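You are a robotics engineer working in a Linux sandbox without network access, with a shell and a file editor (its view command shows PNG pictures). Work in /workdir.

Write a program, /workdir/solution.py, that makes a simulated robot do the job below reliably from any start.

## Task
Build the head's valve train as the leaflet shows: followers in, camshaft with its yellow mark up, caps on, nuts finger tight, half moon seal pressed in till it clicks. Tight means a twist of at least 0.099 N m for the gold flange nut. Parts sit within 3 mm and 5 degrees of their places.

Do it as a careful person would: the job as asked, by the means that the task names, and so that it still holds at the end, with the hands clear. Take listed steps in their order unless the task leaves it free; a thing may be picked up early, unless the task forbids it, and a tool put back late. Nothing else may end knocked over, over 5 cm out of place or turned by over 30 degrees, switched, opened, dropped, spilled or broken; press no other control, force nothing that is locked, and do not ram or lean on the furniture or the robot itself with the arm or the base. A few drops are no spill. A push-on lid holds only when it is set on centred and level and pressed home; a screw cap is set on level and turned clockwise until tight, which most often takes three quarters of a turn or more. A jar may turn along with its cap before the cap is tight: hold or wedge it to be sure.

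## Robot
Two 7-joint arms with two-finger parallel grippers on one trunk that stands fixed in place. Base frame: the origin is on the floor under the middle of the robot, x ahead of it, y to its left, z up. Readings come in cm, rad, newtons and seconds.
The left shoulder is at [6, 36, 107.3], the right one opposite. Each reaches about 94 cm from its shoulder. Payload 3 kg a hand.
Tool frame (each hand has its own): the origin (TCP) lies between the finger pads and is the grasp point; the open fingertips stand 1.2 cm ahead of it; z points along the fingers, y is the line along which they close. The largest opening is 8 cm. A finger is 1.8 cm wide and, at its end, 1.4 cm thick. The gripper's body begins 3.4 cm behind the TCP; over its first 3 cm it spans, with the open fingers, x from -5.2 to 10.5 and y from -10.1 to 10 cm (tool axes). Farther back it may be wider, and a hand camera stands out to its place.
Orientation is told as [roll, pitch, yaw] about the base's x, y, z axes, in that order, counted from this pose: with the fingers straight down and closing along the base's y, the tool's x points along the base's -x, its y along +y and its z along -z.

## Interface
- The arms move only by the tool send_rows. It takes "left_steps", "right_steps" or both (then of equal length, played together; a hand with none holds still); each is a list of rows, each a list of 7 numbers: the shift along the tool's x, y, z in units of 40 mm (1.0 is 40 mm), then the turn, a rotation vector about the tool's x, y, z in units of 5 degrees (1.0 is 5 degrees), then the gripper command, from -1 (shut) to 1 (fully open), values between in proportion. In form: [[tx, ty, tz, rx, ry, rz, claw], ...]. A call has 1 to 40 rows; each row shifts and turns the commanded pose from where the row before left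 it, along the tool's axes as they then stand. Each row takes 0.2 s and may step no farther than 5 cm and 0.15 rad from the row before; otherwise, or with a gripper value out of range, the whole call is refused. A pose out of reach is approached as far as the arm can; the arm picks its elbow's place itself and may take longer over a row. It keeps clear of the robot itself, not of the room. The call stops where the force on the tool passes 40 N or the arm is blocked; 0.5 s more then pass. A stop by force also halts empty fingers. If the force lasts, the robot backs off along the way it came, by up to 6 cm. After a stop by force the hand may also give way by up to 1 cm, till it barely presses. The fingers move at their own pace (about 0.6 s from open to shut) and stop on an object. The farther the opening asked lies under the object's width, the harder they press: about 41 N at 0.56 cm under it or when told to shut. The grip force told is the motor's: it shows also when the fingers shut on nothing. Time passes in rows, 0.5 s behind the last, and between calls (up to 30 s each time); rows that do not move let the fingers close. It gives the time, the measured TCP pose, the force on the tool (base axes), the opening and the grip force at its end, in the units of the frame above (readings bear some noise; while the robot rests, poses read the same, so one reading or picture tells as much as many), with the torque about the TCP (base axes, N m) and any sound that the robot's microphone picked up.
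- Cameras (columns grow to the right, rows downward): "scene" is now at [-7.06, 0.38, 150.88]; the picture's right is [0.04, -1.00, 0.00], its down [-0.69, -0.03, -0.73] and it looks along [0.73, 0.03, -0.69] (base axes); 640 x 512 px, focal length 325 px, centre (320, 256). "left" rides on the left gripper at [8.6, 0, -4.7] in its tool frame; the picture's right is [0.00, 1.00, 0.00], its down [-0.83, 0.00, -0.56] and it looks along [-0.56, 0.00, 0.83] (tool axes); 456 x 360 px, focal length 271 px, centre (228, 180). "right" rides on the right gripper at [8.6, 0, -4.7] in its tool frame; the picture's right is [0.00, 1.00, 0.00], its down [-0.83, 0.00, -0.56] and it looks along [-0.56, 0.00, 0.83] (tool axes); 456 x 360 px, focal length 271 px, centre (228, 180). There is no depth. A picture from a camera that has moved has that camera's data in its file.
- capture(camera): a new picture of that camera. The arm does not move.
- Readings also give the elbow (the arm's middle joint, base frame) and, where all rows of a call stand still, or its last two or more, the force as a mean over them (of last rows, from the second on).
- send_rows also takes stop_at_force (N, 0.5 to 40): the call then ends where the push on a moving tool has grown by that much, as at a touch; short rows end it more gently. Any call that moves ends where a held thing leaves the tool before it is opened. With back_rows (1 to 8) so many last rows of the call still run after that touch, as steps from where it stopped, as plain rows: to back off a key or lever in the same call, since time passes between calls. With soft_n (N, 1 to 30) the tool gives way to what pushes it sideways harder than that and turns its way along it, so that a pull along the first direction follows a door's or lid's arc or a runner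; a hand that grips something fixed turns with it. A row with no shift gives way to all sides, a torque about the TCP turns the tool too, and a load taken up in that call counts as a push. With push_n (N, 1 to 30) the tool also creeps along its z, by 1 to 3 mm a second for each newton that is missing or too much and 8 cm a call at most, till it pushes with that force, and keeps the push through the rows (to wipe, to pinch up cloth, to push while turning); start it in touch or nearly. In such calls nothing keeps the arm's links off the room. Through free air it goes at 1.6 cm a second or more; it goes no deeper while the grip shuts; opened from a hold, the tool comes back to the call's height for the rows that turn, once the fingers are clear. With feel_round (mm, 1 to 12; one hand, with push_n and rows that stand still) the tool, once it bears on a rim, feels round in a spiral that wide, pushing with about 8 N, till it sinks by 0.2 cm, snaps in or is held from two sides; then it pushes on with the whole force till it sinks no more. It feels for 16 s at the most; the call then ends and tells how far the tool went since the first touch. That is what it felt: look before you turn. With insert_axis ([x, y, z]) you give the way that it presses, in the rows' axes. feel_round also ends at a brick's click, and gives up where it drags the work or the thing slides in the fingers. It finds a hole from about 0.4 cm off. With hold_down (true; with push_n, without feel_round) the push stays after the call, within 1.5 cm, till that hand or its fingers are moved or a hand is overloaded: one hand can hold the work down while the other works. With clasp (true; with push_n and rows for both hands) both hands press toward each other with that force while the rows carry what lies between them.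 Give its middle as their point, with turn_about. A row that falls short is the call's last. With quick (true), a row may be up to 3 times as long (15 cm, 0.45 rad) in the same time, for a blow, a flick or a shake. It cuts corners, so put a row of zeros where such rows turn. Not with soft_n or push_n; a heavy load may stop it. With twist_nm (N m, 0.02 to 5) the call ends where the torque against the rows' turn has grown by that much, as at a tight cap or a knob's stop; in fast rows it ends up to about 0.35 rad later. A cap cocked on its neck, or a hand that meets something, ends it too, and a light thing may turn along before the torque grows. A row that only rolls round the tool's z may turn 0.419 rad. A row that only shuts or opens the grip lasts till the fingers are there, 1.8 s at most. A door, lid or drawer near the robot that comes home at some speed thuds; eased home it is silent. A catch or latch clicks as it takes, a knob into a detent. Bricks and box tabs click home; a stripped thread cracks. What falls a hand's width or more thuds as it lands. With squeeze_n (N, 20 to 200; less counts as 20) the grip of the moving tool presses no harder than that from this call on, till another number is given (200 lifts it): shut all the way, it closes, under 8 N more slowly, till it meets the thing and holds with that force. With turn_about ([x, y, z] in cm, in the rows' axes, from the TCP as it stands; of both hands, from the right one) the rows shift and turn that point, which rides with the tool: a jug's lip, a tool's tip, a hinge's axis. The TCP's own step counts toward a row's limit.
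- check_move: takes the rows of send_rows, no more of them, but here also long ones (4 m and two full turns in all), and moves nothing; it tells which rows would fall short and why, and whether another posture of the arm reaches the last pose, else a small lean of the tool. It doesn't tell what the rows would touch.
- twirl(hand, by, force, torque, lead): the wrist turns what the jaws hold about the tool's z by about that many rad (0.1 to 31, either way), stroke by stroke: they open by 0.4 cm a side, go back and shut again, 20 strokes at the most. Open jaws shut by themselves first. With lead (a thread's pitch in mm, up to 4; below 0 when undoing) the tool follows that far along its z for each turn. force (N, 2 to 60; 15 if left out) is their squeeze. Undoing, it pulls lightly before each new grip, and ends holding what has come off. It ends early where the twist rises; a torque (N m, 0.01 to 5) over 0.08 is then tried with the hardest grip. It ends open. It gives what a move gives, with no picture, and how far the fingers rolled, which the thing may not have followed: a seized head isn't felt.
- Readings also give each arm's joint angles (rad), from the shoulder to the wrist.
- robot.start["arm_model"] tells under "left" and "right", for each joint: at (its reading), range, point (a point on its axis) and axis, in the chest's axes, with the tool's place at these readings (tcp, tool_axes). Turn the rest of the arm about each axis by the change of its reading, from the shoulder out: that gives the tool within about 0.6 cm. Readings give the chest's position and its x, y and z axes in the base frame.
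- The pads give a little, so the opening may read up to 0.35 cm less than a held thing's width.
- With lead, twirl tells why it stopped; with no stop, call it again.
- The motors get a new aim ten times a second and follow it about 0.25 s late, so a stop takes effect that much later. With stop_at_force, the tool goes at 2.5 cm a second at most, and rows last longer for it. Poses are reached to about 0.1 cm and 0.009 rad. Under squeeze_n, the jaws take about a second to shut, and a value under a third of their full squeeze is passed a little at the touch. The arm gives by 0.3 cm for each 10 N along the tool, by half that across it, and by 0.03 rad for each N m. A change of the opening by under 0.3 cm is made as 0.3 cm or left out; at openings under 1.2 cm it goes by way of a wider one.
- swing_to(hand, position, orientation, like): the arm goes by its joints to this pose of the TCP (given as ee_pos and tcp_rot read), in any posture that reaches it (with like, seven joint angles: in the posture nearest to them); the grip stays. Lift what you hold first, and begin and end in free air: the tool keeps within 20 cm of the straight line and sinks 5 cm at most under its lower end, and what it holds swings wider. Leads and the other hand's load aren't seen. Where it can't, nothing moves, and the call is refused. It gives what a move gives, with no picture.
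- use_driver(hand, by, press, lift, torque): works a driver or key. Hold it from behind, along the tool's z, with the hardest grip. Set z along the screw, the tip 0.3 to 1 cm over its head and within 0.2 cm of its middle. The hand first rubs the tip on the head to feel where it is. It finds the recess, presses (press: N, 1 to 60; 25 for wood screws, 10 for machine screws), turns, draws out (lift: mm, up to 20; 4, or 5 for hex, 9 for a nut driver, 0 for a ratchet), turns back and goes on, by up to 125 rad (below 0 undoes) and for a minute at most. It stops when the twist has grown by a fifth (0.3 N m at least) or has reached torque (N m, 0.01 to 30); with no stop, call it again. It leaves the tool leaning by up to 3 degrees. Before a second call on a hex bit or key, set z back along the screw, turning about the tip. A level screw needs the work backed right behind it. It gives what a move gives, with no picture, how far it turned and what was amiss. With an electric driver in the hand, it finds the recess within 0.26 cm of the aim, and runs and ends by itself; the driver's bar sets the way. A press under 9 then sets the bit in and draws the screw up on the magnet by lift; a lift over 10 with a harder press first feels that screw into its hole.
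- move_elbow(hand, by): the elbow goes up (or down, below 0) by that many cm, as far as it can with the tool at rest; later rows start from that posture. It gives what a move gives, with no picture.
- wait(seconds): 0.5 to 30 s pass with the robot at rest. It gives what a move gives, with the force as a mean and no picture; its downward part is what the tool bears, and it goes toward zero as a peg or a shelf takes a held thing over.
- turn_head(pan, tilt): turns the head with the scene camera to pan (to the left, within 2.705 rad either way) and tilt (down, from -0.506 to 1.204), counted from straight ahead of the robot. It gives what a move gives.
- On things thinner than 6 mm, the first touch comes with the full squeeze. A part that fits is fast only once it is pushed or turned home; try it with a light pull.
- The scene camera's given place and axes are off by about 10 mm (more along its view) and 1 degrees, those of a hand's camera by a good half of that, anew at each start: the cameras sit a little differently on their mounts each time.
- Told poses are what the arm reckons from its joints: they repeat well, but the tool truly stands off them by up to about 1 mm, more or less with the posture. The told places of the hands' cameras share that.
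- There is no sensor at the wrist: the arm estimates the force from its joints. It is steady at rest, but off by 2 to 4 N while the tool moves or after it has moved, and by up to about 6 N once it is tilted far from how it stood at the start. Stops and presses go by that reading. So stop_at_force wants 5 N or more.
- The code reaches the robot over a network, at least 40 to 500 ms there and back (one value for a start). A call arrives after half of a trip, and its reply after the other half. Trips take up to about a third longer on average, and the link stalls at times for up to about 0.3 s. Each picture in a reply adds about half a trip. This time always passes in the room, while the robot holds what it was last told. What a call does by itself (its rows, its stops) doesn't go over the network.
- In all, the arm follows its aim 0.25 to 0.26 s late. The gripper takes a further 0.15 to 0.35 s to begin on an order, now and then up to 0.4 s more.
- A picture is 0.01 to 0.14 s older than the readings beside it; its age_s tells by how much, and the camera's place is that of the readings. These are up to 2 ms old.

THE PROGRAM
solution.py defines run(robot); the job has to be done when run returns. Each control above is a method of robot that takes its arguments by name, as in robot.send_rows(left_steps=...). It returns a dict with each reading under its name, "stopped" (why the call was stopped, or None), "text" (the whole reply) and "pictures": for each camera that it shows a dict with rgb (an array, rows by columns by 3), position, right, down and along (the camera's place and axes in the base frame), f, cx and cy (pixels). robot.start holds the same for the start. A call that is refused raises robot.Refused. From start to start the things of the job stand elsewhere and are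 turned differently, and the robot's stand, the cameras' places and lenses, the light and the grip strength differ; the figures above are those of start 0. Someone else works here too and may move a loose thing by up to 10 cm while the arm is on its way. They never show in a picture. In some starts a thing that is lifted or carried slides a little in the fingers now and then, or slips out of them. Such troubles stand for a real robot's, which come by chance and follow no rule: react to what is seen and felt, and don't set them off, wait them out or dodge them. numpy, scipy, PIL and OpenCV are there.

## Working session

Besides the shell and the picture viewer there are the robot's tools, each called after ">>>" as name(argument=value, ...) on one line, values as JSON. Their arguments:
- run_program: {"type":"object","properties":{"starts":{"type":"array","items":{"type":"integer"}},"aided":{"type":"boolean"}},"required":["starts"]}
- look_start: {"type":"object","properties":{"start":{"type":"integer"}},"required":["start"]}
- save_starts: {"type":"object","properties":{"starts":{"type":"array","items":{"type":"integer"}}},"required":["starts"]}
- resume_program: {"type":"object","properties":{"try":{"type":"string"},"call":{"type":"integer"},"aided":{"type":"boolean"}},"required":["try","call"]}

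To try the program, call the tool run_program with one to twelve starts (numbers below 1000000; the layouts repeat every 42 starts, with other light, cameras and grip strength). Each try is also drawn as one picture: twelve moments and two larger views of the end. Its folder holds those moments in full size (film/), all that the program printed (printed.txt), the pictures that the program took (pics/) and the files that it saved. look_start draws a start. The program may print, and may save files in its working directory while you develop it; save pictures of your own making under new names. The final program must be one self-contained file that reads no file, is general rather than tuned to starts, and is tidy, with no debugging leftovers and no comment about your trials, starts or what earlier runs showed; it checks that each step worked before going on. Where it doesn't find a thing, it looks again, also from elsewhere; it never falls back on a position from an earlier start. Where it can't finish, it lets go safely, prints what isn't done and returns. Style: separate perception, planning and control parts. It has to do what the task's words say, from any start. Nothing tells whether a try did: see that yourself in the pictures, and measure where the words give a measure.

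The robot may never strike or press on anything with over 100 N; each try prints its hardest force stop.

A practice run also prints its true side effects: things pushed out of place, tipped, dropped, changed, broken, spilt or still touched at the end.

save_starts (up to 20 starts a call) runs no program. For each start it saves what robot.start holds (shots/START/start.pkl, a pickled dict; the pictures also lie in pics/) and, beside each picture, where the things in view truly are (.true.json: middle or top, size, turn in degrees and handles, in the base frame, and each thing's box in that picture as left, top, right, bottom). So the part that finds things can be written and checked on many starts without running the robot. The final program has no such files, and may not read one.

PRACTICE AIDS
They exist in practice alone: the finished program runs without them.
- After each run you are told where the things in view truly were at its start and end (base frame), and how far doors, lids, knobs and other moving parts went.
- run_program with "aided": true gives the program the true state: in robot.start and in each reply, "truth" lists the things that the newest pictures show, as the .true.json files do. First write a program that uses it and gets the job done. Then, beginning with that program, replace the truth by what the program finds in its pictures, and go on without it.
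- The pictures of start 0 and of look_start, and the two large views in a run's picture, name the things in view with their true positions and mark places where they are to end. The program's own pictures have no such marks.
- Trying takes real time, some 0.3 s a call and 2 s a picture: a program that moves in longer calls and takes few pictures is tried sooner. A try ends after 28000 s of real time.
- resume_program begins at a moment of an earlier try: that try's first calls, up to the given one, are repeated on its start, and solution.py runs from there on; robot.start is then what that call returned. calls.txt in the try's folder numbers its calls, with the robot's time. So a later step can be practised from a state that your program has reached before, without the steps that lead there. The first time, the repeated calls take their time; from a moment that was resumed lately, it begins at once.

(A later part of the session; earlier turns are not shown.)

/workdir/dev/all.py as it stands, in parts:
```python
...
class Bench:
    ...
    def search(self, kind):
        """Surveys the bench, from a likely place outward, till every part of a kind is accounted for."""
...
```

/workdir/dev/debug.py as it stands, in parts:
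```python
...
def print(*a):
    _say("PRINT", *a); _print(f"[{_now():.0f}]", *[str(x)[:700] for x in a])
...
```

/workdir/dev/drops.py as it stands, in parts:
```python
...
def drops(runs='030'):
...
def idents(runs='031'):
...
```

>>> run_program(starts=[0,1,14,20,21], aided=true)

```text
start 0: the program ran to its end; ended at 2706 s after 616 calls; force stops 0; side effects: cam follower on the floor; picture: runs/032_start0/film.png
truly, at the start (base frame, cm): cam follower middle [65.1, 27.5, 74.3], turned -95.0 degrees; cam follower middle [64.6, 21.3, 74.3], turned -95.0 degrees; cam follower middle [71.1, 26.9, 74.3], turned -95.0 degrees; cam follower middle [70.5, 20.8, 74.3], turned -95.0 degrees; cam follower middle [77.1, 26.4, 74.3], turned -95.0 degrees; cam follower middle [76.5, 20.2, 74.3], turned -95.0 degrees; new camshaft middle [64.5, -1.0, 76.2], turned -90.0 degrees; cam cap middle [70.5, -27.6, 73.8], turned -2.0 degrees; cam cap middle [75.1, -27.8, 73.8], turned -2.0 degrees; cam cap middle [79.7, -27.9, 73.8], turned -2.0 degrees; gold flange nut middle [61.4, -22.9, 73.3], turned -92.0 degrees; gold flange nut middle [61.3, -27.4, 73.3], turned -92.0 degrees; gold flange nut middle [61.2, -31.9, 73.3], turned -92.0 degrees; gold flange nut middle [66.0, -23.0, 73.3], turned -92.0 degrees; gold flange nut middle [65.9, -27.5, 73.3], turned -92.0 degrees; gold flange nut middle [65.8, -32.0, 73.3], turned -92.0 degrees
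truly, at the end (base frame, cm): cam follower middle [79.5, -7.9, 81.0], turned -105.0 degrees; cam follower middle [79.5, -13.3, 81.0], turned -31.0 degrees; cam follower middle [79.5, -3.7, 81.0], turned -158.0 degrees; cam follower middle [79.5, 1.7, 81.0], turned 121.0 degrees; cam follower middle [76.5, 20.2, 74.3], turned -95.0 degrees; new camshaft middle [64.5, -1.0, 76.2], turned -90.0 degrees; cam cap middle [70.5, -27.6, 73.8], turned -2.0 degrees; cam cap middle [75.1, -27.8, 73.8], turned -2.0 degrees; cam cap middle [79.7, -27.9, 73.8], turned -2.0 degrees; gold flange nut middle [65.8, -32.0, 73.3], turned -92.0 degrees; half moon seal middle [86.2, -28.1, 73.7], turned -92.0 degrees; black boot middle [62.3, -49.5, 74.6], turned -90.0 degrees
[364] forced drop
[574] forced drop
[1350] the fingers did not get the follower properly
[1678] the part left the fingers
[2670] stopped: DEV: time
[2706] not done: 2 x follower
[2706] not done: 1 x camshaft
[2706] not done: 3 x cap
[2706] not done: 6 x nut
[2706] not done: 1 x seal

start 1: the program ran to its end; ended at 1297 s after 295 calls; force stops 0; side effects: none; picture: runs/032_start1/film.png
truly, at the start (base frame, cm): cam follower middle [62.9, 28.1, 74.3], turned -95.0 degrees; cam follower middle [62.4, 21.9, 74.3], turned -95.0 degrees; cam follower middle [68.8, 27.6, 74.3], turned -95.0 degrees; cam follower middle [68.3, 21.4, 74.3], turned -95.0 degrees; cam follower middle [74.8, 27.1, 74.3], turned -95.0 degrees; cam follower middle [74.3, 20.9, 74.3], turned -95.0 degrees; new camshaft middle [64.8, -0.2, 76.2], turned -88.0 degrees; cam cap middle [69.8, -27.8, 73.8], turned 3.0 degrees; cam cap middle [74.4, -27.5, 73.8], turned 3.0 degrees; cam cap middle [79.0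, -27.2, 73.8], turned 3.0 degrees; gold flange nut middle [60.3, -23.8, 73.3], turned -87.0 degrees; gold flange nut middle [60.6, -28.3, 73.3], turned -87.0 degrees; gold flange nut middle [60.9, -32.8, 73.3], turned -87.0 degrees; gold flange nut middle [64.9, -23.6, 73.3], turned -87.0 degrees; gold flange nut middle [65.2, -28.1, 73.3], turned -87.0 degrees; gold flange nut middle [65.5, -32.6, 73.3], turned -87.0 degrees
truly, at the end (base frame, cm): cam follower middle [62.9, 28.1, 74.3], turned -95.0 degrees; cam follower middle [64.4, -17.0, 73.5], turned -1.0 degrees; cam follower middle [68.8, 27.6, 74.3], turned -95.0 degrees; cam follower middle [68.3, 21.4, 74.3], turned -95.0 degrees; cam follower middle [74.8, 27.1, 74.3], turned -95.0 degrees; cam follower middle [74.3, 20.9, 74.3], turned -95.0 degrees; new camshaft middle [64.8, -0.1, 76.2], turned -88.0 degrees; cam cap middle [69.8, -27.8, 73.8], turned 3.0 degrees; cam cap middle [74.4, -27.5, 73.8], turned 3.0 degrees; cam cap middle [79.0, -27.2, 73.8], turned 3.0 degrees; gold flange nut middle [65.5, -32.6, 73.3], turned -87.0 degrees; half moon seal middle [85.5, -26.8, 73.7], turned -87.0 degrees; black boot middle [62.3, -49.5, 74.6], turned -90.0 degrees
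[267] forced drop
[352] forced drop
[1288] stopped: DEV: not recovered
[1296] not done: 5 x follower
[1296] not done: 1 x camshaft
[1296] not done: 3 x cap
[1296] not done: 6 x nut
[1296] not done: 1 x seal

start 14: the program ran to its end; ended at 2231 s after 574 calls; force stops 0; side effects: none; picture: runs/032_start14/film.png
truly, at the start (base frame, cm): cam follower middle [72.2, 17.0, 74.3], turned -103.0 degrees; cam follower middle [70.8, 11.0, 74.3], turned -103.0 degrees; cam follower middle [78.0, 15.7, 74.3], turned -103.0 degrees; cam follower middle [76.6, 9.6, 74.3], turned -103.0 degrees; cam follower middle [83.9, 14.3, 74.3], turned -103.0 degrees; cam follower middle [82.5, 8.3, 74.3], turned -103.0 degrees; new camshaft middle [61.7, -12.8, 76.2], turned -91.0 degrees; cam cap middle [71.5, -36.8, 73.8], turned 0.0 degrees; cam cap middle [76.1, -36.8, 73.8], turned 0.0 degrees; cam cap middle [80.7, -36.9, 73.8], turned 0.0 degrees; gold flange nut middle [62.3, -32.2, 73.3], turned -90.0 degrees; gold flange nut middle [62.3, -36.7, 73.3], turned -90.0 degrees; gold flange nut middle [62.2, -41.2, 73.3], turned -90.0 degrees; gold flange nut middle [66.9, -32.3, 73.3], turned -90.0 degrees; gold flange nut middle [66.9, -36.8, 73.3], turned -90.0 degrees; gold flange nut middle [66.8, -41.3, 73.3], turned -90.0 degrees
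truly, at the end (base frame, cm): cam follower middle [69.0, -0.4, 73.3], turned -136.0 degrees; cam follower middle [79.5, 1.3, 81.0], turned -66.0 degrees; cam follower middle [79.5, -17.9, 81.0], turned -164.0 degrees; cam follower middle [79.5, -13.7, 81.0], turned 60.0 degrees; cam follower middle [79.5, -8.3, 81.0], turned -30.0 degrees; cam follower middle [79.5, -4.1, 81.0], turned -163.0 degrees; new camshaft middle [61.7, -12.8, 76.2], turned -91.0 degrees; cam cap middle [71.5, -36.8, 73.8], turned 0.0 degrees; cam cap middle [76.1, -36.8, 73.8], turned 0.0 degrees; cam cap middle [80.7, -36.9, 73.8], turned 0.0 degrees; gold flange nut middle [62.3, -36.7, 73.3], turned -90.0 degrees; gold flange nut middle [62.2, -41.2, 73.3], turned -90.0 degrees; gold flange nut middle [66.9, -32.3, 73.3], turned -90.0 degrees; gold flange nut middle [66.9, -36.8, 73.3], turned -90.0 degrees; gold flange nut middle [66.8, -41.3, 73.3], turned -90.0 degrees; half moon seal middle [87.2, -36.9, 73.7], turned -90.0 degrees
[238] forced drop
[368] forced drop
[466] forced drop
[588] the follower is not where it was
[1071] no way to bring the follower to its place
[1130] no way to bring the follower to its place
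[2231] not done: 1 x camshaft
[2231] not done: 3 x cap
[2231] not done: 6 x nut
[2231] not done: 1 x seal

start 20: the program ran to its end; ended at 3160 s after 700 calls; force stops 0; side effects: none; picture: runs/032_start20/film.png
truly, at the start (base frame, cm): cam follower middle [72.1, 6.0, 74.3], turned -92.0 degrees; cam follower middle [71.9, -0.2, 74.3], turned -92.0 degrees; cam follower middle [78.1, 5.7, 74.3], turned -92.0 degrees; cam follower middle [77.9, -0.5, 74.3], turned -92.0 degrees; cam follower middle [84.1, 5.5, 74.3], turned -92.0 degrees; cam follower middle [83.9, -0.7, 74.3], turned -92.0 degrees; new camshaft middle [64.7, -20.8, 76.2], turned -95.0 degrees; cam cap middle [73.2, -45.2, 73.8], turned -3.0 degrees; cam cap middle [77.8, -45.4, 73.8], turned -3.0 degrees; cam cap middle [82.4, -45.6, 73.8], turned -3.0 degrees; gold flange nut middle [64.2, -40.3, 73.3], turned -93.0 degrees; gold flange nut middle [64.0, -44.8, 73.3], turned -93.0 degrees; gold flange nut middle [63.8, -49.2, 73.3], turned -93.0 degrees; gold flange nut middle [68.8, -40.5, 73.3], turned -93.0 degrees; gold flange nut middle [68.6, -45.0, 73.3], turned -93.0 degrees; gold flange nut middle [68.4, -49.5, 73.3], turned -93.0 degrees
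truly, at the end (base frame, cm): cam follower middle [66.7, -4.0, 73.3], turned -58.0 degrees; cam follower middle [79.5, -8.7, 82.6], turned 151.0 degrees; cam follower middle [71.8, -5.9, 73.5], turned 1.0 degrees; cam follower middle [77.9, -0.5, 74.3], turned -92.0 degrees; cam follower middle [84.1, 5.5, 74.3], turned -92.0 degrees; cam follower middle [83.9, -0.7, 74.3], turned -92.0 degrees; new camshaft middle [64.7, -20.8, 76.2], turned -95.0 degrees; cam cap middle [73.2, -45.2, 73.8], turned -3.0 degrees; cam cap middle [77.8, -45.4, 73.8], turned -3.0 degrees; cam cap middle [82.4, -45.6, 73.8], turned -3.0 degrees; gold flange nut middle [64.2, -40.3, 73.3], turned -93.0 degrees; gold flange nut middle [64.0, -44.8, 73.3], turned -93.0 degrees; gold flange nut middle [63.8, -49.2, 73.3], turned -93.0 degrees; gold flange nut middle [68.8, -40.5, 73.3], turned -93.0 degrees; gold flange nut middle [68.6, -45.0, 73.3], turned -93.0 degrees; gold flange nut middle [68.4, -49.5, 73.3], turned -93.0 degrees
[235] forced drop
[764] the follower is not where it was
[877] forced drop
[1000] forced drop
[1044] no way to bring the follower to its place
[1357] forced drop
[1452] forced drop
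[1580] no way to bring the follower to its place
[1728] no way to bring the follower to its place
[2461] no way to bring the follower to its place
[3118] stopped: DEV: time
[3160] not done: 5 x follower
[3160] not done: 1 x camshaft
[3160] not done: 3 x cap
[3160] not done: 6 x nut
[3160] not done: 1 x seal

start 21: the program ran to its end; ended at 903 s after 303 calls; force stops 0; side effects: none; picture: runs/032_start21/film.png
truly, at the start (base frame, cm): cam follower middle [62.8, 26.4, 74.3], turned -89.0 degrees; cam follower middle [63.0, 20.2, 74.3], turned -89.0 degrees; cam follower middle [68.8, 26.5, 74.3], turned -89.0 degrees; cam follower middle [69.0, 20.4, 74.3], turned -89.0 degrees; cam follower middle [74.8, 26.7, 74.3], turned -89.0 degrees; cam follower middle [75.0, 20.5, 74.3], turned -89.0 degrees; new camshaft middle [63.6, -1.4, 76.2], turned -82.0 degrees; cam cap middle [74.1, -26.3, 73.8], turned 2.0 degrees; cam cap middle [78.7, -26.1, 73.8], turned 2.0 degrees; cam cap middle [83.3, -26.0, 73.8], turned 2.0 degrees; gold flange nut middle [64.8, -22.1, 73.3], turned -88.0 degrees; gold flange nut middle [64.9, -26.6, 73.3], turned -88.0 degrees; gold flange nut middle [65.1, -31.1, 73.3], turned -88.0 degrees; gold flange nut middle [69.4, -22.0, 73.3], turned -88.0 degrees; gold flange nut middle [69.5, -26.5, 73.3], turned -88.0 degrees; gold flange nut middle [69.7, -30.9, 73.3], turned -88.0 degrees
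truly, at the end (base frame, cm): cam follower middle [79.5, -3.7, 81.0], turned -53.0 degrees; cam follower middle [79.5, -13.3, 81.0], turned -52.0 degrees; cam follower middle [79.5, 5.9, 81.0], turned -98.0 degrees; cam follower middle [79.5, -7.9, 81.0], turned 151.0 degrees; cam follower middle [79.5, 11.3, 81.0], turned 129.0 degrees; cam follower middle [79.5, 1.7, 81.0], turned -120.0 degrees; new camshaft middle [63.6, -1.4, 76.2], turned -82.0 degrees; cam cap middle [74.1, -26.3, 73.8], turned 2.0 degrees; cam cap middle [78.7, -26.1, 73.8], turned 2.0 degrees; cam cap middle [83.3, -26.0, 73.8], turned 2.0 degrees; gold flange nut middle [69.7, -30.9, 73.3], turned -88.0 degrees; half moon seal middle [89.8, -25.7, 73.7], turned -88.0 degrees; black boot middle [62.3, -49.5, 74.6], turned -90.0 degrees
[230] forced drop
[536] forced drop
[713] forced drop
[903] not done: 1 x camshaft
[903] not done: 3 x cap
[903] not done: 6 x nut
[903] not done: 1 x seal
```

```bash
cd /workdir; cat > dev/story.py <<'E'
exec(open('/workdir/dev/drops.py').read())
run=sys.argv[1]; a,b=[float(x) for x in (sys.argv[2:4] or [0,1e9])]
D=iter(idents(run)); T=open(f'/workdir/runs/{run}/log.txt').read().split('\n'); false=[]
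r1=lambda x: ' '.join('%.1f'%v for v in x)
for l in T:
    m=re.match(r'\[ *([\d.]+)\]',l)
    if not m: continue
    t=float(m[1]); d=next(D) if 'IDENT' in l else None
    if not a<=t<=b: continue
    out=None
    if d:
        tilt=re.search(r'\] tilt (\d+) TRUE',l)
        if d['c'] is None and d['score']<.8: false.append('%.0f,%.0f:%.2f'%(*d['pt'][:2],d['score']))
        else: out=f"ID v{d['vs'][0]} at {r1(d['pt'][:2])} got {d['got'] is not None and r1(d['got'])} t{tilt and tilt[1]} true {d['c'] is not None and r1(d['c'])} t{d['tilt']} = {d['score']}"
    elif 'DROP' in l or 'PRINT' in l and 'forced' not in l or ('< plan' in l and ('-v' in sys.argv or float(re.search(r'cost=([\d.]+)',l)[1])>5.5)):
        out=re.sub(r' +',' ',l[9:]).replace('follower','F'); out=re.sub(r'(\.\d)\d',r'\1',out); out=re.sub(r' cpu.*','',out)
    if out:
        if false: print('     false',' '.join(false)); false=[]
        print('%.0f'%t,out[:200])
if false: print('     false',' '.join(false))
E
for s in 0 1 14; do echo "== $s"; python dev/story.py 032_start$s; done
```

```text
== 0
364  DROP F from [-20.2 17.6 -10.7] at [-18.3 16.3 7.2]
406 ID v40 at -18.4 18.2 got -18.4 18.2 -10.7 t0 true -18.4 18.2 -10.8 t0.0 = 1.668
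574  DROP F from [-8.2 27.9 -9.6] at [-4.2 20.2 13.2]
     false -16,26:0.42 -13,20:0.41 -10,26:0.00 -4,25:0.09 -5,31:0.42 -10,20:0.56
1038 ID v90 at -1.3 -13.6 got 0.1 -12.6 -1.5 t172 true False tNone = 0.907
1095 ID v95 at -1.2 -1.9 got -0.1 -2.7 -1.8 t180 true False tNone = 0.898
     false -2,-11:0.77 -30,7:0.31
1307 ID v111 at -1.9 -5.0 got -0.1 -2.8 -1.9 t176 true False tNone = 1.032
1307  < plan [F(-0.0 -2.8 -0.5 | -3.6 1.4 -176.1), Leg[right take(-0.0 -2.9 -0.2 | 86.4 -10.0 0.0) leave(-21.3 17.8 -9.1 | 150.0 50.0 0.0) last=False w=3.0 cost=23.1]]
1350  PRINT the fingers did not get the F properly
     false -4,26:0.00 -16,21:0.34 -11,20:0.55
1632 ID v133 at -1.4 -13.6 got -0.2 -12.6 -1.8 t160 true False tNone = 1.018
1632  < plan [F(-0.2 -13.0 -0.5 | 171.1 -1.1 160.5), Leg[right take(-0.1 -12.7 -0.6 | -89.5 -5.0 0.0) leave(-13.1 -36.2 -9.6 | -30.0 45.0 0.0) last=False w=3.0 cost=20.2]]
1678  PRINT the part left the fingers
1723 ID v140 at -2.0 -10.9 got -0.1 -12.5 -1.7 t180 true False tNone = 0.836
1784 ID v145 at -2.0 -8.1 got -0.2 -7.1 -1.9 t155 true False tNone = 0.985
1854 ID v150 at -1.3 -2.2 got -0.1 -2.9 -1.7 t180 true False tNone = 0.882
     false -4,26:0.00 -11,20:0.53 -16,21:0.40 -30,7:0.29
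2245 ID v178 at -2.2 -4.8 got -0.0 -6.6 -1.8 t164 true False tNone = 0.882
     false -24,-12:0.65 -0,-15:0.60 -23,-21:0.54 -13,20:0.57 -10,26:0.00 -16,27:0.43
2670  PRINT stopped: DEV: time
2706  PRINT not done: 2 x F
2706  PRINT not done: 1 x camshaft
2706  PRINT not done: 3 x cap
2706  PRINT not done: 6 x nut
2706  PRINT not done: 1 x seal
== 1
267  DROP F from [-11.0 22.4 -9.7 ] at [-11.1 22.4 -7.0]
296 ID v28 at -11.1 22.4 got -11.1 22.4 -9.7 t0 true -11.1 22.5 -9.8 t0.0 = 1.641
352  DROP F from [-11.0 22.4 -9.7] at [-11.1 22.4 -7.0]
     false -16,21:0.49 -19,21:0.54
570 ID v51 at -0.7 -13.3 got 0.0 -12.6 -1.7 t169 true False tNone = 1.008
570  < plan [F(-0.0 -12.8 -0.4 | -167.1 6.2 170.3), Leg[right take(-0.0 -12.7 -0.5 | -87.0 -5.0 0.0) leave(-15.0 -18.3 -9.3 | -90.0 40.0 0.0) last=False w=3.0 cost=21.8]]
672 ID v58 at -15.0 -17.3 got -14.7 -15.8 -9.6 t90 true -15.1 -15.9 -10.6 t90.0 = 0.638
     false -24,-20:0.42 -8,10:0.57
933 ID v76 at -16.7 -13.3 got -16.1 -12.3 -9.6 t70 true -15.1 -16.0 -10.6 t90.0 = 0.404
     false -18,21:0.53 13,16:0.41 -16,21:0.53 -28,2:0.29
1288  PRINT stopped: DEV: not recovered
1296  PRINT not done: 5 x F
1296  PRINT not done: 1 x camshaft
1296  PRINT not done: 3 x cap
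1296  PRINT not done: 6 x nut
1296  PRINT not done: 1 x seal
== 14
238  DROP F from [-7.2 28.0 -9.6] at [-7.2 28.0 -7.1]
267 ID v28 at -7.3 27.8 got -7.2 28.0 -9.8 t0 true -7.2 28.0 -9.8 t0.0 = 1.611
368  DROP F from [-15.0 26.0 -10.7] at [-5. 9.2 6.7]
405 ID v41 at -10.4 10.6 got -10.4 10.6 -10.8 t0 true -10.4 10.6 -10.8 t0.0 = 1.406
466  DROP F from [-1.3 26.6 -9.6] at [-1.4 26.7 11.3]
497 ID v50 at -1.5 26.6 got -1.4 26.8 -9.7 t0 true -1.4 26.8 -9.8 t0.0 = 1.695
588  PRINT the F is not where it was
638 ID v62 at -15.1 30.7 got -15.2 30.9 -10.7 t0 true -15.1 30.8 -10.8 t0.0 = 1.494
959  < plan [F(2.9 19.2 -10.9 | 7.0 0.0 0.0), Leg[left take(2.9 19.2 -8.4 | -83.0 -24.0 9.0) leave(-15.7 21.0 -9.5 | -130.0 -24.0 9.0) last=False w=3.0 cost=11.3]]
982  < plan [F(3.0 19.2 -11.0 | 7.0 0.0 0.0), Leg[left take(3.0 19.2 -8.5 | -83.0 -24.0 9.0) leave(-15.7 21.0 -9.5 | -130.0 -24.0 9.0) last=False w=3.0 cost=11.3]]
1071  PRINT no way to bring the F to its place
1130 ID v96 at -10.5 10.6 got -10.4 10.6 -10.8 t0 true -10.5 10.6 -10.8 t0.0 = 1.522
1130  PRINT no way to bring the F to its place
1206 ID v102 at -10.6 10.4 got -10.9 10.7 -8.8 t155 true -10.5 10.6 -10.8 t0.0 = 0.673
     false -9,26:0.26 -5,19:0.55 2,24:0.00
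1500 ID v124 at -1.6 -7.4 got 0.1 -6.9 -1.6 t168 true False tNone = 0.897
     false -4,8:0.55 -4,25:0.00
1712 ID v141 at -11.3 8.8 got -10.1 10.7 -9.8 t25 true -10.5 10.6 -10.8 t0.0 = 0.761
     false -22,-7:0.29 -11,20:0.68
1906 ID v157 at -3.7 -12.4 got -4.4 -13.9 -1.4 t90 true False tNone = 0.863
1964 ID v162 at -1.2 -11.4 got 0.1 -12.5 -1.9 t176 true False tNone = 0.921
2000  < plan [F(0.2 -12.5 -0.5 | 13.0 3.6 -177.3), Leg[right take(0.1 -12.6 -0.7 | 93.0 -25.0 0.0) leave(-14.9 18.0 -9.6 | 120.0 45.0 -0.0) last=False w=3.0 cost=18.9]]
2052 ID v170 at -14.6 17.4 got -14.3 16.7 -10.6 t90 true -14.2 16.6 -10.6 t90.0 = 1.434
2052  < plan [F(-13.6 15.5 -10.5 | -151.7 0.0 90.0), Leg[right take(-14.7 17.5 -10.2 | 118.3 40.0 0.0) leave(-14.5 26.2 -9.2 | 0.0 -20.0 0.0) last=False w=3.0 cost=7.1]]
2144 ID v177 at -14.6 26.3 got -16.1 26.4 -10.7 t0 true -16.1 26.3 -10.8 t0.0 = 1.46
2231  PRINT not done: 1 x camshaft
2231  PRINT not done: 3 x cap
2231  PRINT not done: 6 x nut
2231  PRINT not done: 1 x seal
```

```bash
cd /workdir; wc -l dev/src/*.py; cat dev/build.sh; ls runs | tail -20
```

```text
  155 dev/src/a_geometry.py
  158 dev/src/b_things.py
  121 dev/src/c_perception.py
  315 dev/src/d_finding.py
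  463 dev/src/e_planning.py
  149 dev/src/f_control.py
  607 dev/src/g_job.py
 1968 total
#!/bin/bash
# usage: build.sh [final | extra.py ...]
cd /workdir
if [ "$1" = final ]; then cat dev/src/*.py > solution.py; else cat dev/src/*.py dev/debug.py "$@" > solution.py; fi
python -c "import ast;ast.parse(open('/workdir/solution.py').read())" && wc -l solution.py
029_start3
029_start5
029_start6
030_start0
030_start1
030_start14
030_start16
030_start21
030_start7
031_start0
031_start1
031_start14
031_start16
031_start21
031_start7
032_start0
032_start1
032_start14
032_start20
032_start21
```

```bash
cd /workdir; cat dev/src/a_geometry.py dev/src/b_things.py
```

```text
"""Builds the valve train of a cylinder head with two arms.

The order is the leaflet's: followers, camshaft, caps, nuts, half moon seal.
Lengths are in cm, angles in degrees and forces in N; a pose is a 4 x 4 matrix.

The file has five parts: geometry, perception, planning, control and the job.
"""
import itertools
from contextlib import suppress
from dataclasses import dataclass, replace

import cv2
import numpy as np
from scipy.ndimage import gaussian_filter1d, map_coordinates
from scipy.optimize import least_squares
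from scipy.spatial.transform import Rotation


class Trouble(Exception):
    """A step did not work out; the caller may try it again."""


# ============================================================================
# Geometry: poses, and the shapes of the head, the parts and the hand
# ============================================================================

def shift(x=0.0, y=0.0, z=0.0):
    pose = np.eye(4)
    pose[:3, 3] = x, y, z
    return pose


def spin(x=0.0, y=0.0, z=0.0):
    """The pose turned by a rotation vector."""
    pose = np.eye(4)
    pose[:3, :3] = Rotation.from_rotvec([x, y, z], degrees=True).as_matrix()
    return pose


def inverse(pose):
    return np.linalg.inv(pose)


def apply(pose, points):
    return np.asarray(points, float) @ pose[:3, :3].T + pose[:3, 3]


def wrap(angle):
    return (angle + 180) % 360 - 180


def yaw_of(pose):
    return np.degrees(np.arctan2(pose[1, 0], pose[0, 0]))


def angle_between(a, b):
    return np.degrees(np.arccos(np.clip(a @ b / np.linalg.norm(a) / np.linalg.norm(b), -1, 1)))


def sin(angle):
    return np.sin(np.radians(angle))


def cos(angle):
    return np.cos(np.radians(angle))


FINGERS_DOWN = spin(y=180)


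def tool_pose(position, yaw=0.0, pitch=0.0, roll=0.0):
    """A positive pitch leans the wrist away from the camera's side."""
    return shift(*position) @ spin(z=yaw) @ spin(y=pitch) @ spin(x=roll) @ FINGERS_DOWN


def arc(radius, start=0, end=360, count=24):
    angles = np.linspace(start, end, count, endpoint=end - start < 360)
    return radius * np.c_[cos(angles), sin(angles)]


class Prism:
    """An anticlockwise outline drawn out from low to high along the last of its axes."""

    GRAIN = 0.04

    def __init__(self, outline, low, high, axes="xyz"):
        self.outline, self.low, self.high = np.array(outline, float), low, high
        self.axes = np.eye(3)[["xyz".index(axis) for axis in axes]]
        self.corner = self.outline.min(0) - 2 * self.GRAIN
        cells = np.round((self.outline - self.corner) / self.GRAIN).astype(np.int32)
        mask = cv2.fillPoly(np.zeros(cells.max(0)[::-1] + 3, np.uint8), [cells], 1)
        self.mask = cv2.erode(mask, np.ones((3, 3), np.uint8)).T > 0

    @property
    def corners(self):
        return np.array([[*corner, level] for corner in self.outline for level in (self.low, self.high)]) @ self.axes

    def contains(self, points):
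        local = points @ self.axes.T
        cells = np.round((local[..., :2] - self.corner) / self.GRAIN).astype(int)
        cells = np.clip(cells, 0, np.array(self.mask.shape) - 1)
        between = (local[..., 2] > self.low + self.GRAIN) & (local[..., 2] < self.high - self.GRAIN)
        return between & self.mask[cells[..., 0], cells[..., 1]]

    def edges(self, spacing):
        """Rows of point, tangent, normal (only where the surface is round) and dark side."""
        rows, none = [], np.zeros(3)
        sides = np.roll(self.outline, -1, 0) - self.outline
        normals = sides[:, ::-1] * [1, -1] / np.linalg.norm(sides, axis=1)[:, None]
        for corner, side, normal, before in zip(self.outline, sides, normals, np.roll(normals, 1, 0)):
            for share, level in itertools.product(shares(np.linalg.norm(side), spacing), (self.low, self.high)):
                rows.append([[*corner + share * side, level], [-normal[1], normal[0], 0], none, none])
            rounded = [*(normal + before) / 2, 0] if angle_between(normal, before) < 25 else none
            for share in shares(self.high - self.low, spacing):
                rows.append([[*corner, self.low + share * (self.high - self.low)], [0, 0, 1], rounded, none])
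        return np.array(rows, float) @ self.axes


def shares(length, spacing):
    count = max(1, round(length / spacing))
    return (np.arange(count) + 0.5) / count


def dark_disc(centre, radius, count=24):
    """Edge rows of a hole or a dark face that looks along z."""
    outward = np.c_[arc(1, count=count), np.zeros(count)]
    return np.stack([centre + radius * outward, np.cross([0, 0, 1], outward), 0 * outward, -outward], 1)


class Shape:
    """A part as the cameras see it: the edges of some prisms, and its dark discs."""

    def __init__(self, prisms, discs=(), spacing=0.25):
        self.prisms = prisms
        self.rows = np.concatenate([prism.edges(spacing) for prism in prisms] + list(discs))
        self.centre = (self.points.min(0) + self.points.max(0)) / 2
        self.radius = np.linalg.norm(self.points - self.centre, axis=1).max()

    @property
    def points(self):
        return self.rows[:, 0]

    @property
    def height(self):
        return max(prism.corners[:, 2].max() for prism in self.prisms)

    def seen_from(self, eye):
        """The edge rows that show from a point of the part's own frame."""
        sight = eye - self.points
        sight /= np.linalg.norm(sight, axis=1)[:, None]
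        shows = np.abs(np.sum(self.rows[:, 2] * sight, 1)) < sin(7.5)
        shows &= np.abs(np.sum(self.rows[:, 1] * sight, 1)) < cos(20)
        rays = self.points[shows, None] + np.geomspace(0.1, 6, 24)[:, None] * sight[shows, None]
        hidden = np.any([prism.contains(rays).any(1) for prism in self.prisms], 0)
        return self.rows[shows][~hidden]


# The head's frame lies on the camshaft's axis at the middle bearing, with z up,
# y toward the seal's end and x across, away from the robot.
BORES = (-12.3, -6.9, -2.7, 2.7, 6.9, 12.3)
BEARINGS = (0.0, 9.6, -9.6)
STUD_X, STUD_TOP = 2.4, 3.1
NOTCH_Y = 15.2
BENCH_Z, FLOOR_Z = -12.05, -2.55
BOLT_HOLES = np.array([[x, y, -2.25] for x in (-4.2, 4.2) for y in (-13.7, -4.8, 4.8, 13.7)])
BOLT_HOLE_RADIUS = 0.46

# Obstacles are blocks of (middle x, middle y, half x, half y, top) in their owner's frame.
HEAD_BLOCKS = (
    [(0, 0, 6.2, 15.4, FLOOR_Z), (0, 0, 7.4, 14, FLOOR_Z)]
    + [(x, y, 1.05, 1.05, z) for x, y, z in BOLT_HOLES]
    + [(side * 5.85, 0, 0.35, 15.4, 0) for side in (-1, 1)]
    + [(0, side * NOTCH_Y, 6.2, 0.3, 0) for side in (-1, 1)]
    + [(0, side * 11.3, 9.3, 2.0, BENCH_Z + 2.5) for side in (-1, 1)]
    + [(0, y, 3.35, 0.8, 0) for y in BEARINGS]
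    + [(x, y, 0.4, 0.4, STUD_TOP) for x in (-STUD_X, STUD_X) for y in BEARINGS])
LEAFLET_BLOCKS = [(22.7 + step, 0, 10, 22.8, 1.6 * step - 2.9) for step in range(18)]
RACK_POSE, RACK_BLOCKS = shift(-4.4, 36.8) @ spin(z=8), [(37, 16.5, 38, 17.5, 16.5)]
IGNITION_BLOCKS = [(0, -73, 25, 20, 5), (35, -65, 20, 20, 18)]
FIXED_BLOCKS = HEAD_BLOCKS + LEAFLET_BLOCKS + IGNITION_BLOCKS
REST_PLATE = -3.3
REST_BLOCKS = [(0, 0, 3.6, 13.5, REST_PLATE), (0, 9.6, 2.6, 1, 0), (0, -9.6, 2.6, 1, 0)]

SPROCKET_Y, MARK_RADIUS = -16.45, 3.1


@dataclass(eq=False)
class Kind:
    """A sort of part. Its frame has the axes of the head's when it is built in.

    It looks the same after a turn by symmetry about its z. Fallen, it lies with one of the tilts about its x.
    """

    name: str
    shape: Shape
    symmetry: int
    tilts: tuple = (0, 90, 180)


def follower_shape():
    return Shape([Prism(arc(1.48), 0, 2.55)], [dark_disc([0, 0, 2.6], 1.215, 48)])


def camshaft_shape():
    stretches = [(1.1, SPROCKET_Y, 14.0), (3.1, SPROCKET_Y - 0.35, SPROCKET_Y + 0.35)]
    stretches += [(1.2, y - 0.9, y + 0.9) for y in BEARINGS]
    stretches += [(1.6, y - 0.7, y + 0.7) for y in BORES]
    stretches += [(1.55, y - 0.15, y + 0.15) for y in (-8.45, -10.75)]
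    return Shape([Prism(arc(radius), low, high, "zxy") for radius, low, high in stretches], spacing=0.4)


def cap_shape():
    back = [(3.35, 0), (3.35, 1.9), (1.7, 2), (0.8, 2.12), (-0.8, 2.12), (-1.7, 2), (-3.35, 1.9), (-3.35, 0)]
    body = Prism(np.vstack([back, arc(1.2, 180, 0, 12)]), -0.8, 0.8, "xzy")
    return Shape([body], [dark_disc([x, 0, z], 0.42) for x in (-STUD_X, STUD_X) for z in (0, 2)])


def nut_shape():
    prisms = [Prism(arc(0.75, count=6), 0.15, 1.05), Prism(arc(0.78), 0, 0.15)]
    return Shape(prisms, [dark_disc([0, 0, z], 0.38) for z in (0, 1.1)], spacing=0.12)


def seal_shape(cradled=False):
    layers = [(1.67, -0.66, -0.35), (1.4, -0.55, 0.55), (1.67, 0.35, 0.66)]
    prisms = [Prism(arc(radius, 180, 360, 13), low, high, "xzy") for radius, low, high in layers]
    if cradled:
        block = [(-2.42, -0.84), (-2.42, -1.75), (2.42, -1.75), (2.42, -0.84)]
        prisms.append(Prism(np.vstack([block, arc(1.67, 330, 210, 9)]), -0.7, 0.7, "xzy"))
    shape = Shape(prisms, spacing=0.15)
    flush = np.all(np.abs(shape.points) < [1.38, 0.6, 0.01], 1) | (np.abs(np.abs(shape.points[:, 1]) - 0.55) < 1e-6)
    shape.rows = shape.rows[~flush]
    return shape


FOLLOWER = Kind("follower", follower_shape(), 10, (0, 25, 48, 70, 90, 110, 132, 155, 180))
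CAMSHAFT = Kind("camshaft", camshaft_shape(), 360, (0,))
CAP = Kind("cap", cap_shape(), 180)
NUT = Kind("nut", nut_shape(), 60)
SEAL = Kind("seal", seal_shape(), 180)
CRADLED_SEAL = seal_shape(cradled=True)


@dataclass(eq=False)
class Part:
    """One part. It has a seat once it is in one, and is fitted when that has been checked."""

    kind: Kind
    pose: np.ndarray
    cradled: bool = False
    seat: np.ndarray = None
    fitted: bool = False

    @property
    def shape(self):
        return CRADLED_SEAL if self.cradled else self.kind.shape

    @property
    def centre(self):
        return apply(self.pose, self.shape.centre)

    @property
    def foot(self):
        return apply(self.pose, self.shape.points)[:, 2].min()

    @property
    def upright(self):
        return self.kind is CAMSHAFT or self.pose[2, 2] > cos(12)

    @property
    def over_seat(self):
        return self.pose[2, 3] - self.seat[2, 3]

    @property
    def in_head(self):
        return np.all(np.abs(self.centre[:2]) < [7, 16]) and self.centre[2] > FLOOR_Z - 2

    def at(self, pose):
        return replace(self, pose=pose)

    def resting(self, x, y, level, yaw=0.0):
        """The part turned by a yaw and set on a level surface with its middle over x, y."""
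        turned = self.at(spin(z=yaw) @ self.pose)
        return self.at(shift(x - turned.centre[0], y - turned.centre[1], level - turned.foot) @ turned.pose)


def box_points(x, y, z, spacing=0.9):
    """Points on the faces of a box that is given by its three spans."""
    ticks = [np.linspace(low, high, int(np.ceil(abs(high - low) / spacing)) + 1) for low, high in (x, y, z)]
    points = np.stack(np.meshgrid(*ticks), -1).reshape(-1, 3)
    return points[np.any((points == [x[0], y[0], z[0]]) | (points == [x[1], y[1], z[1]]), 1)]


# The hand in its tool frame: body, rear tab, camera and wrist.
CAMERA_MOUNT = shift(8.6, 0, -4.7) @ spin(y=-34.17) @ spin(z=90)
HAND_BODY = np.vstack([
    box_points((-1.95, 1.95), (-10.1, 10.1), (-7, -3.4), 1.0),
    box_points((-3.1, 3.1), (-10.1, 10.1), (-11, -7), 2.1),
    box_points((-5.2, -3.1), (-1.8, 1.8), (-7, -4.5)),
    box_points((2, 9.5), (-1.8, 1.8), (-6, -4.7)),
    box_points((9.5, 10.8), (-1.8, 1.8), (-8, -6)),
    box_points((-4.8, 4.8), (-9.5, 9.5), (-15, -11), 2.4),
    box_points((-4.8, 4.8), (-4.8, 4.8), (-28, -15), 2.4)])
WRIST_BACK, WRIST_OFFSET = 20.7, 8.8

# The forearm's end round the wrist, with x away from the shoulder and y toward the other arm.
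FOREARM_END = box_points((-14, 6), (-6, 14), (-6, 6), 3.4)


def finger_points(opening):
    finger = np.vstack([box_points((-0.9, 0.9), (0, 1.4), (-0.6, 1.2)),
                        box_points((-1.1, 1.1), (0, 2.0), (-1.8, -0.9)),
                        box_points((-1.1, 1.1), (0, 2.7), (-3.4, -2.2))]) + [0, opening / 2, 0]
    return np.vstack([finger, finger * [1, -1, 1]])
```

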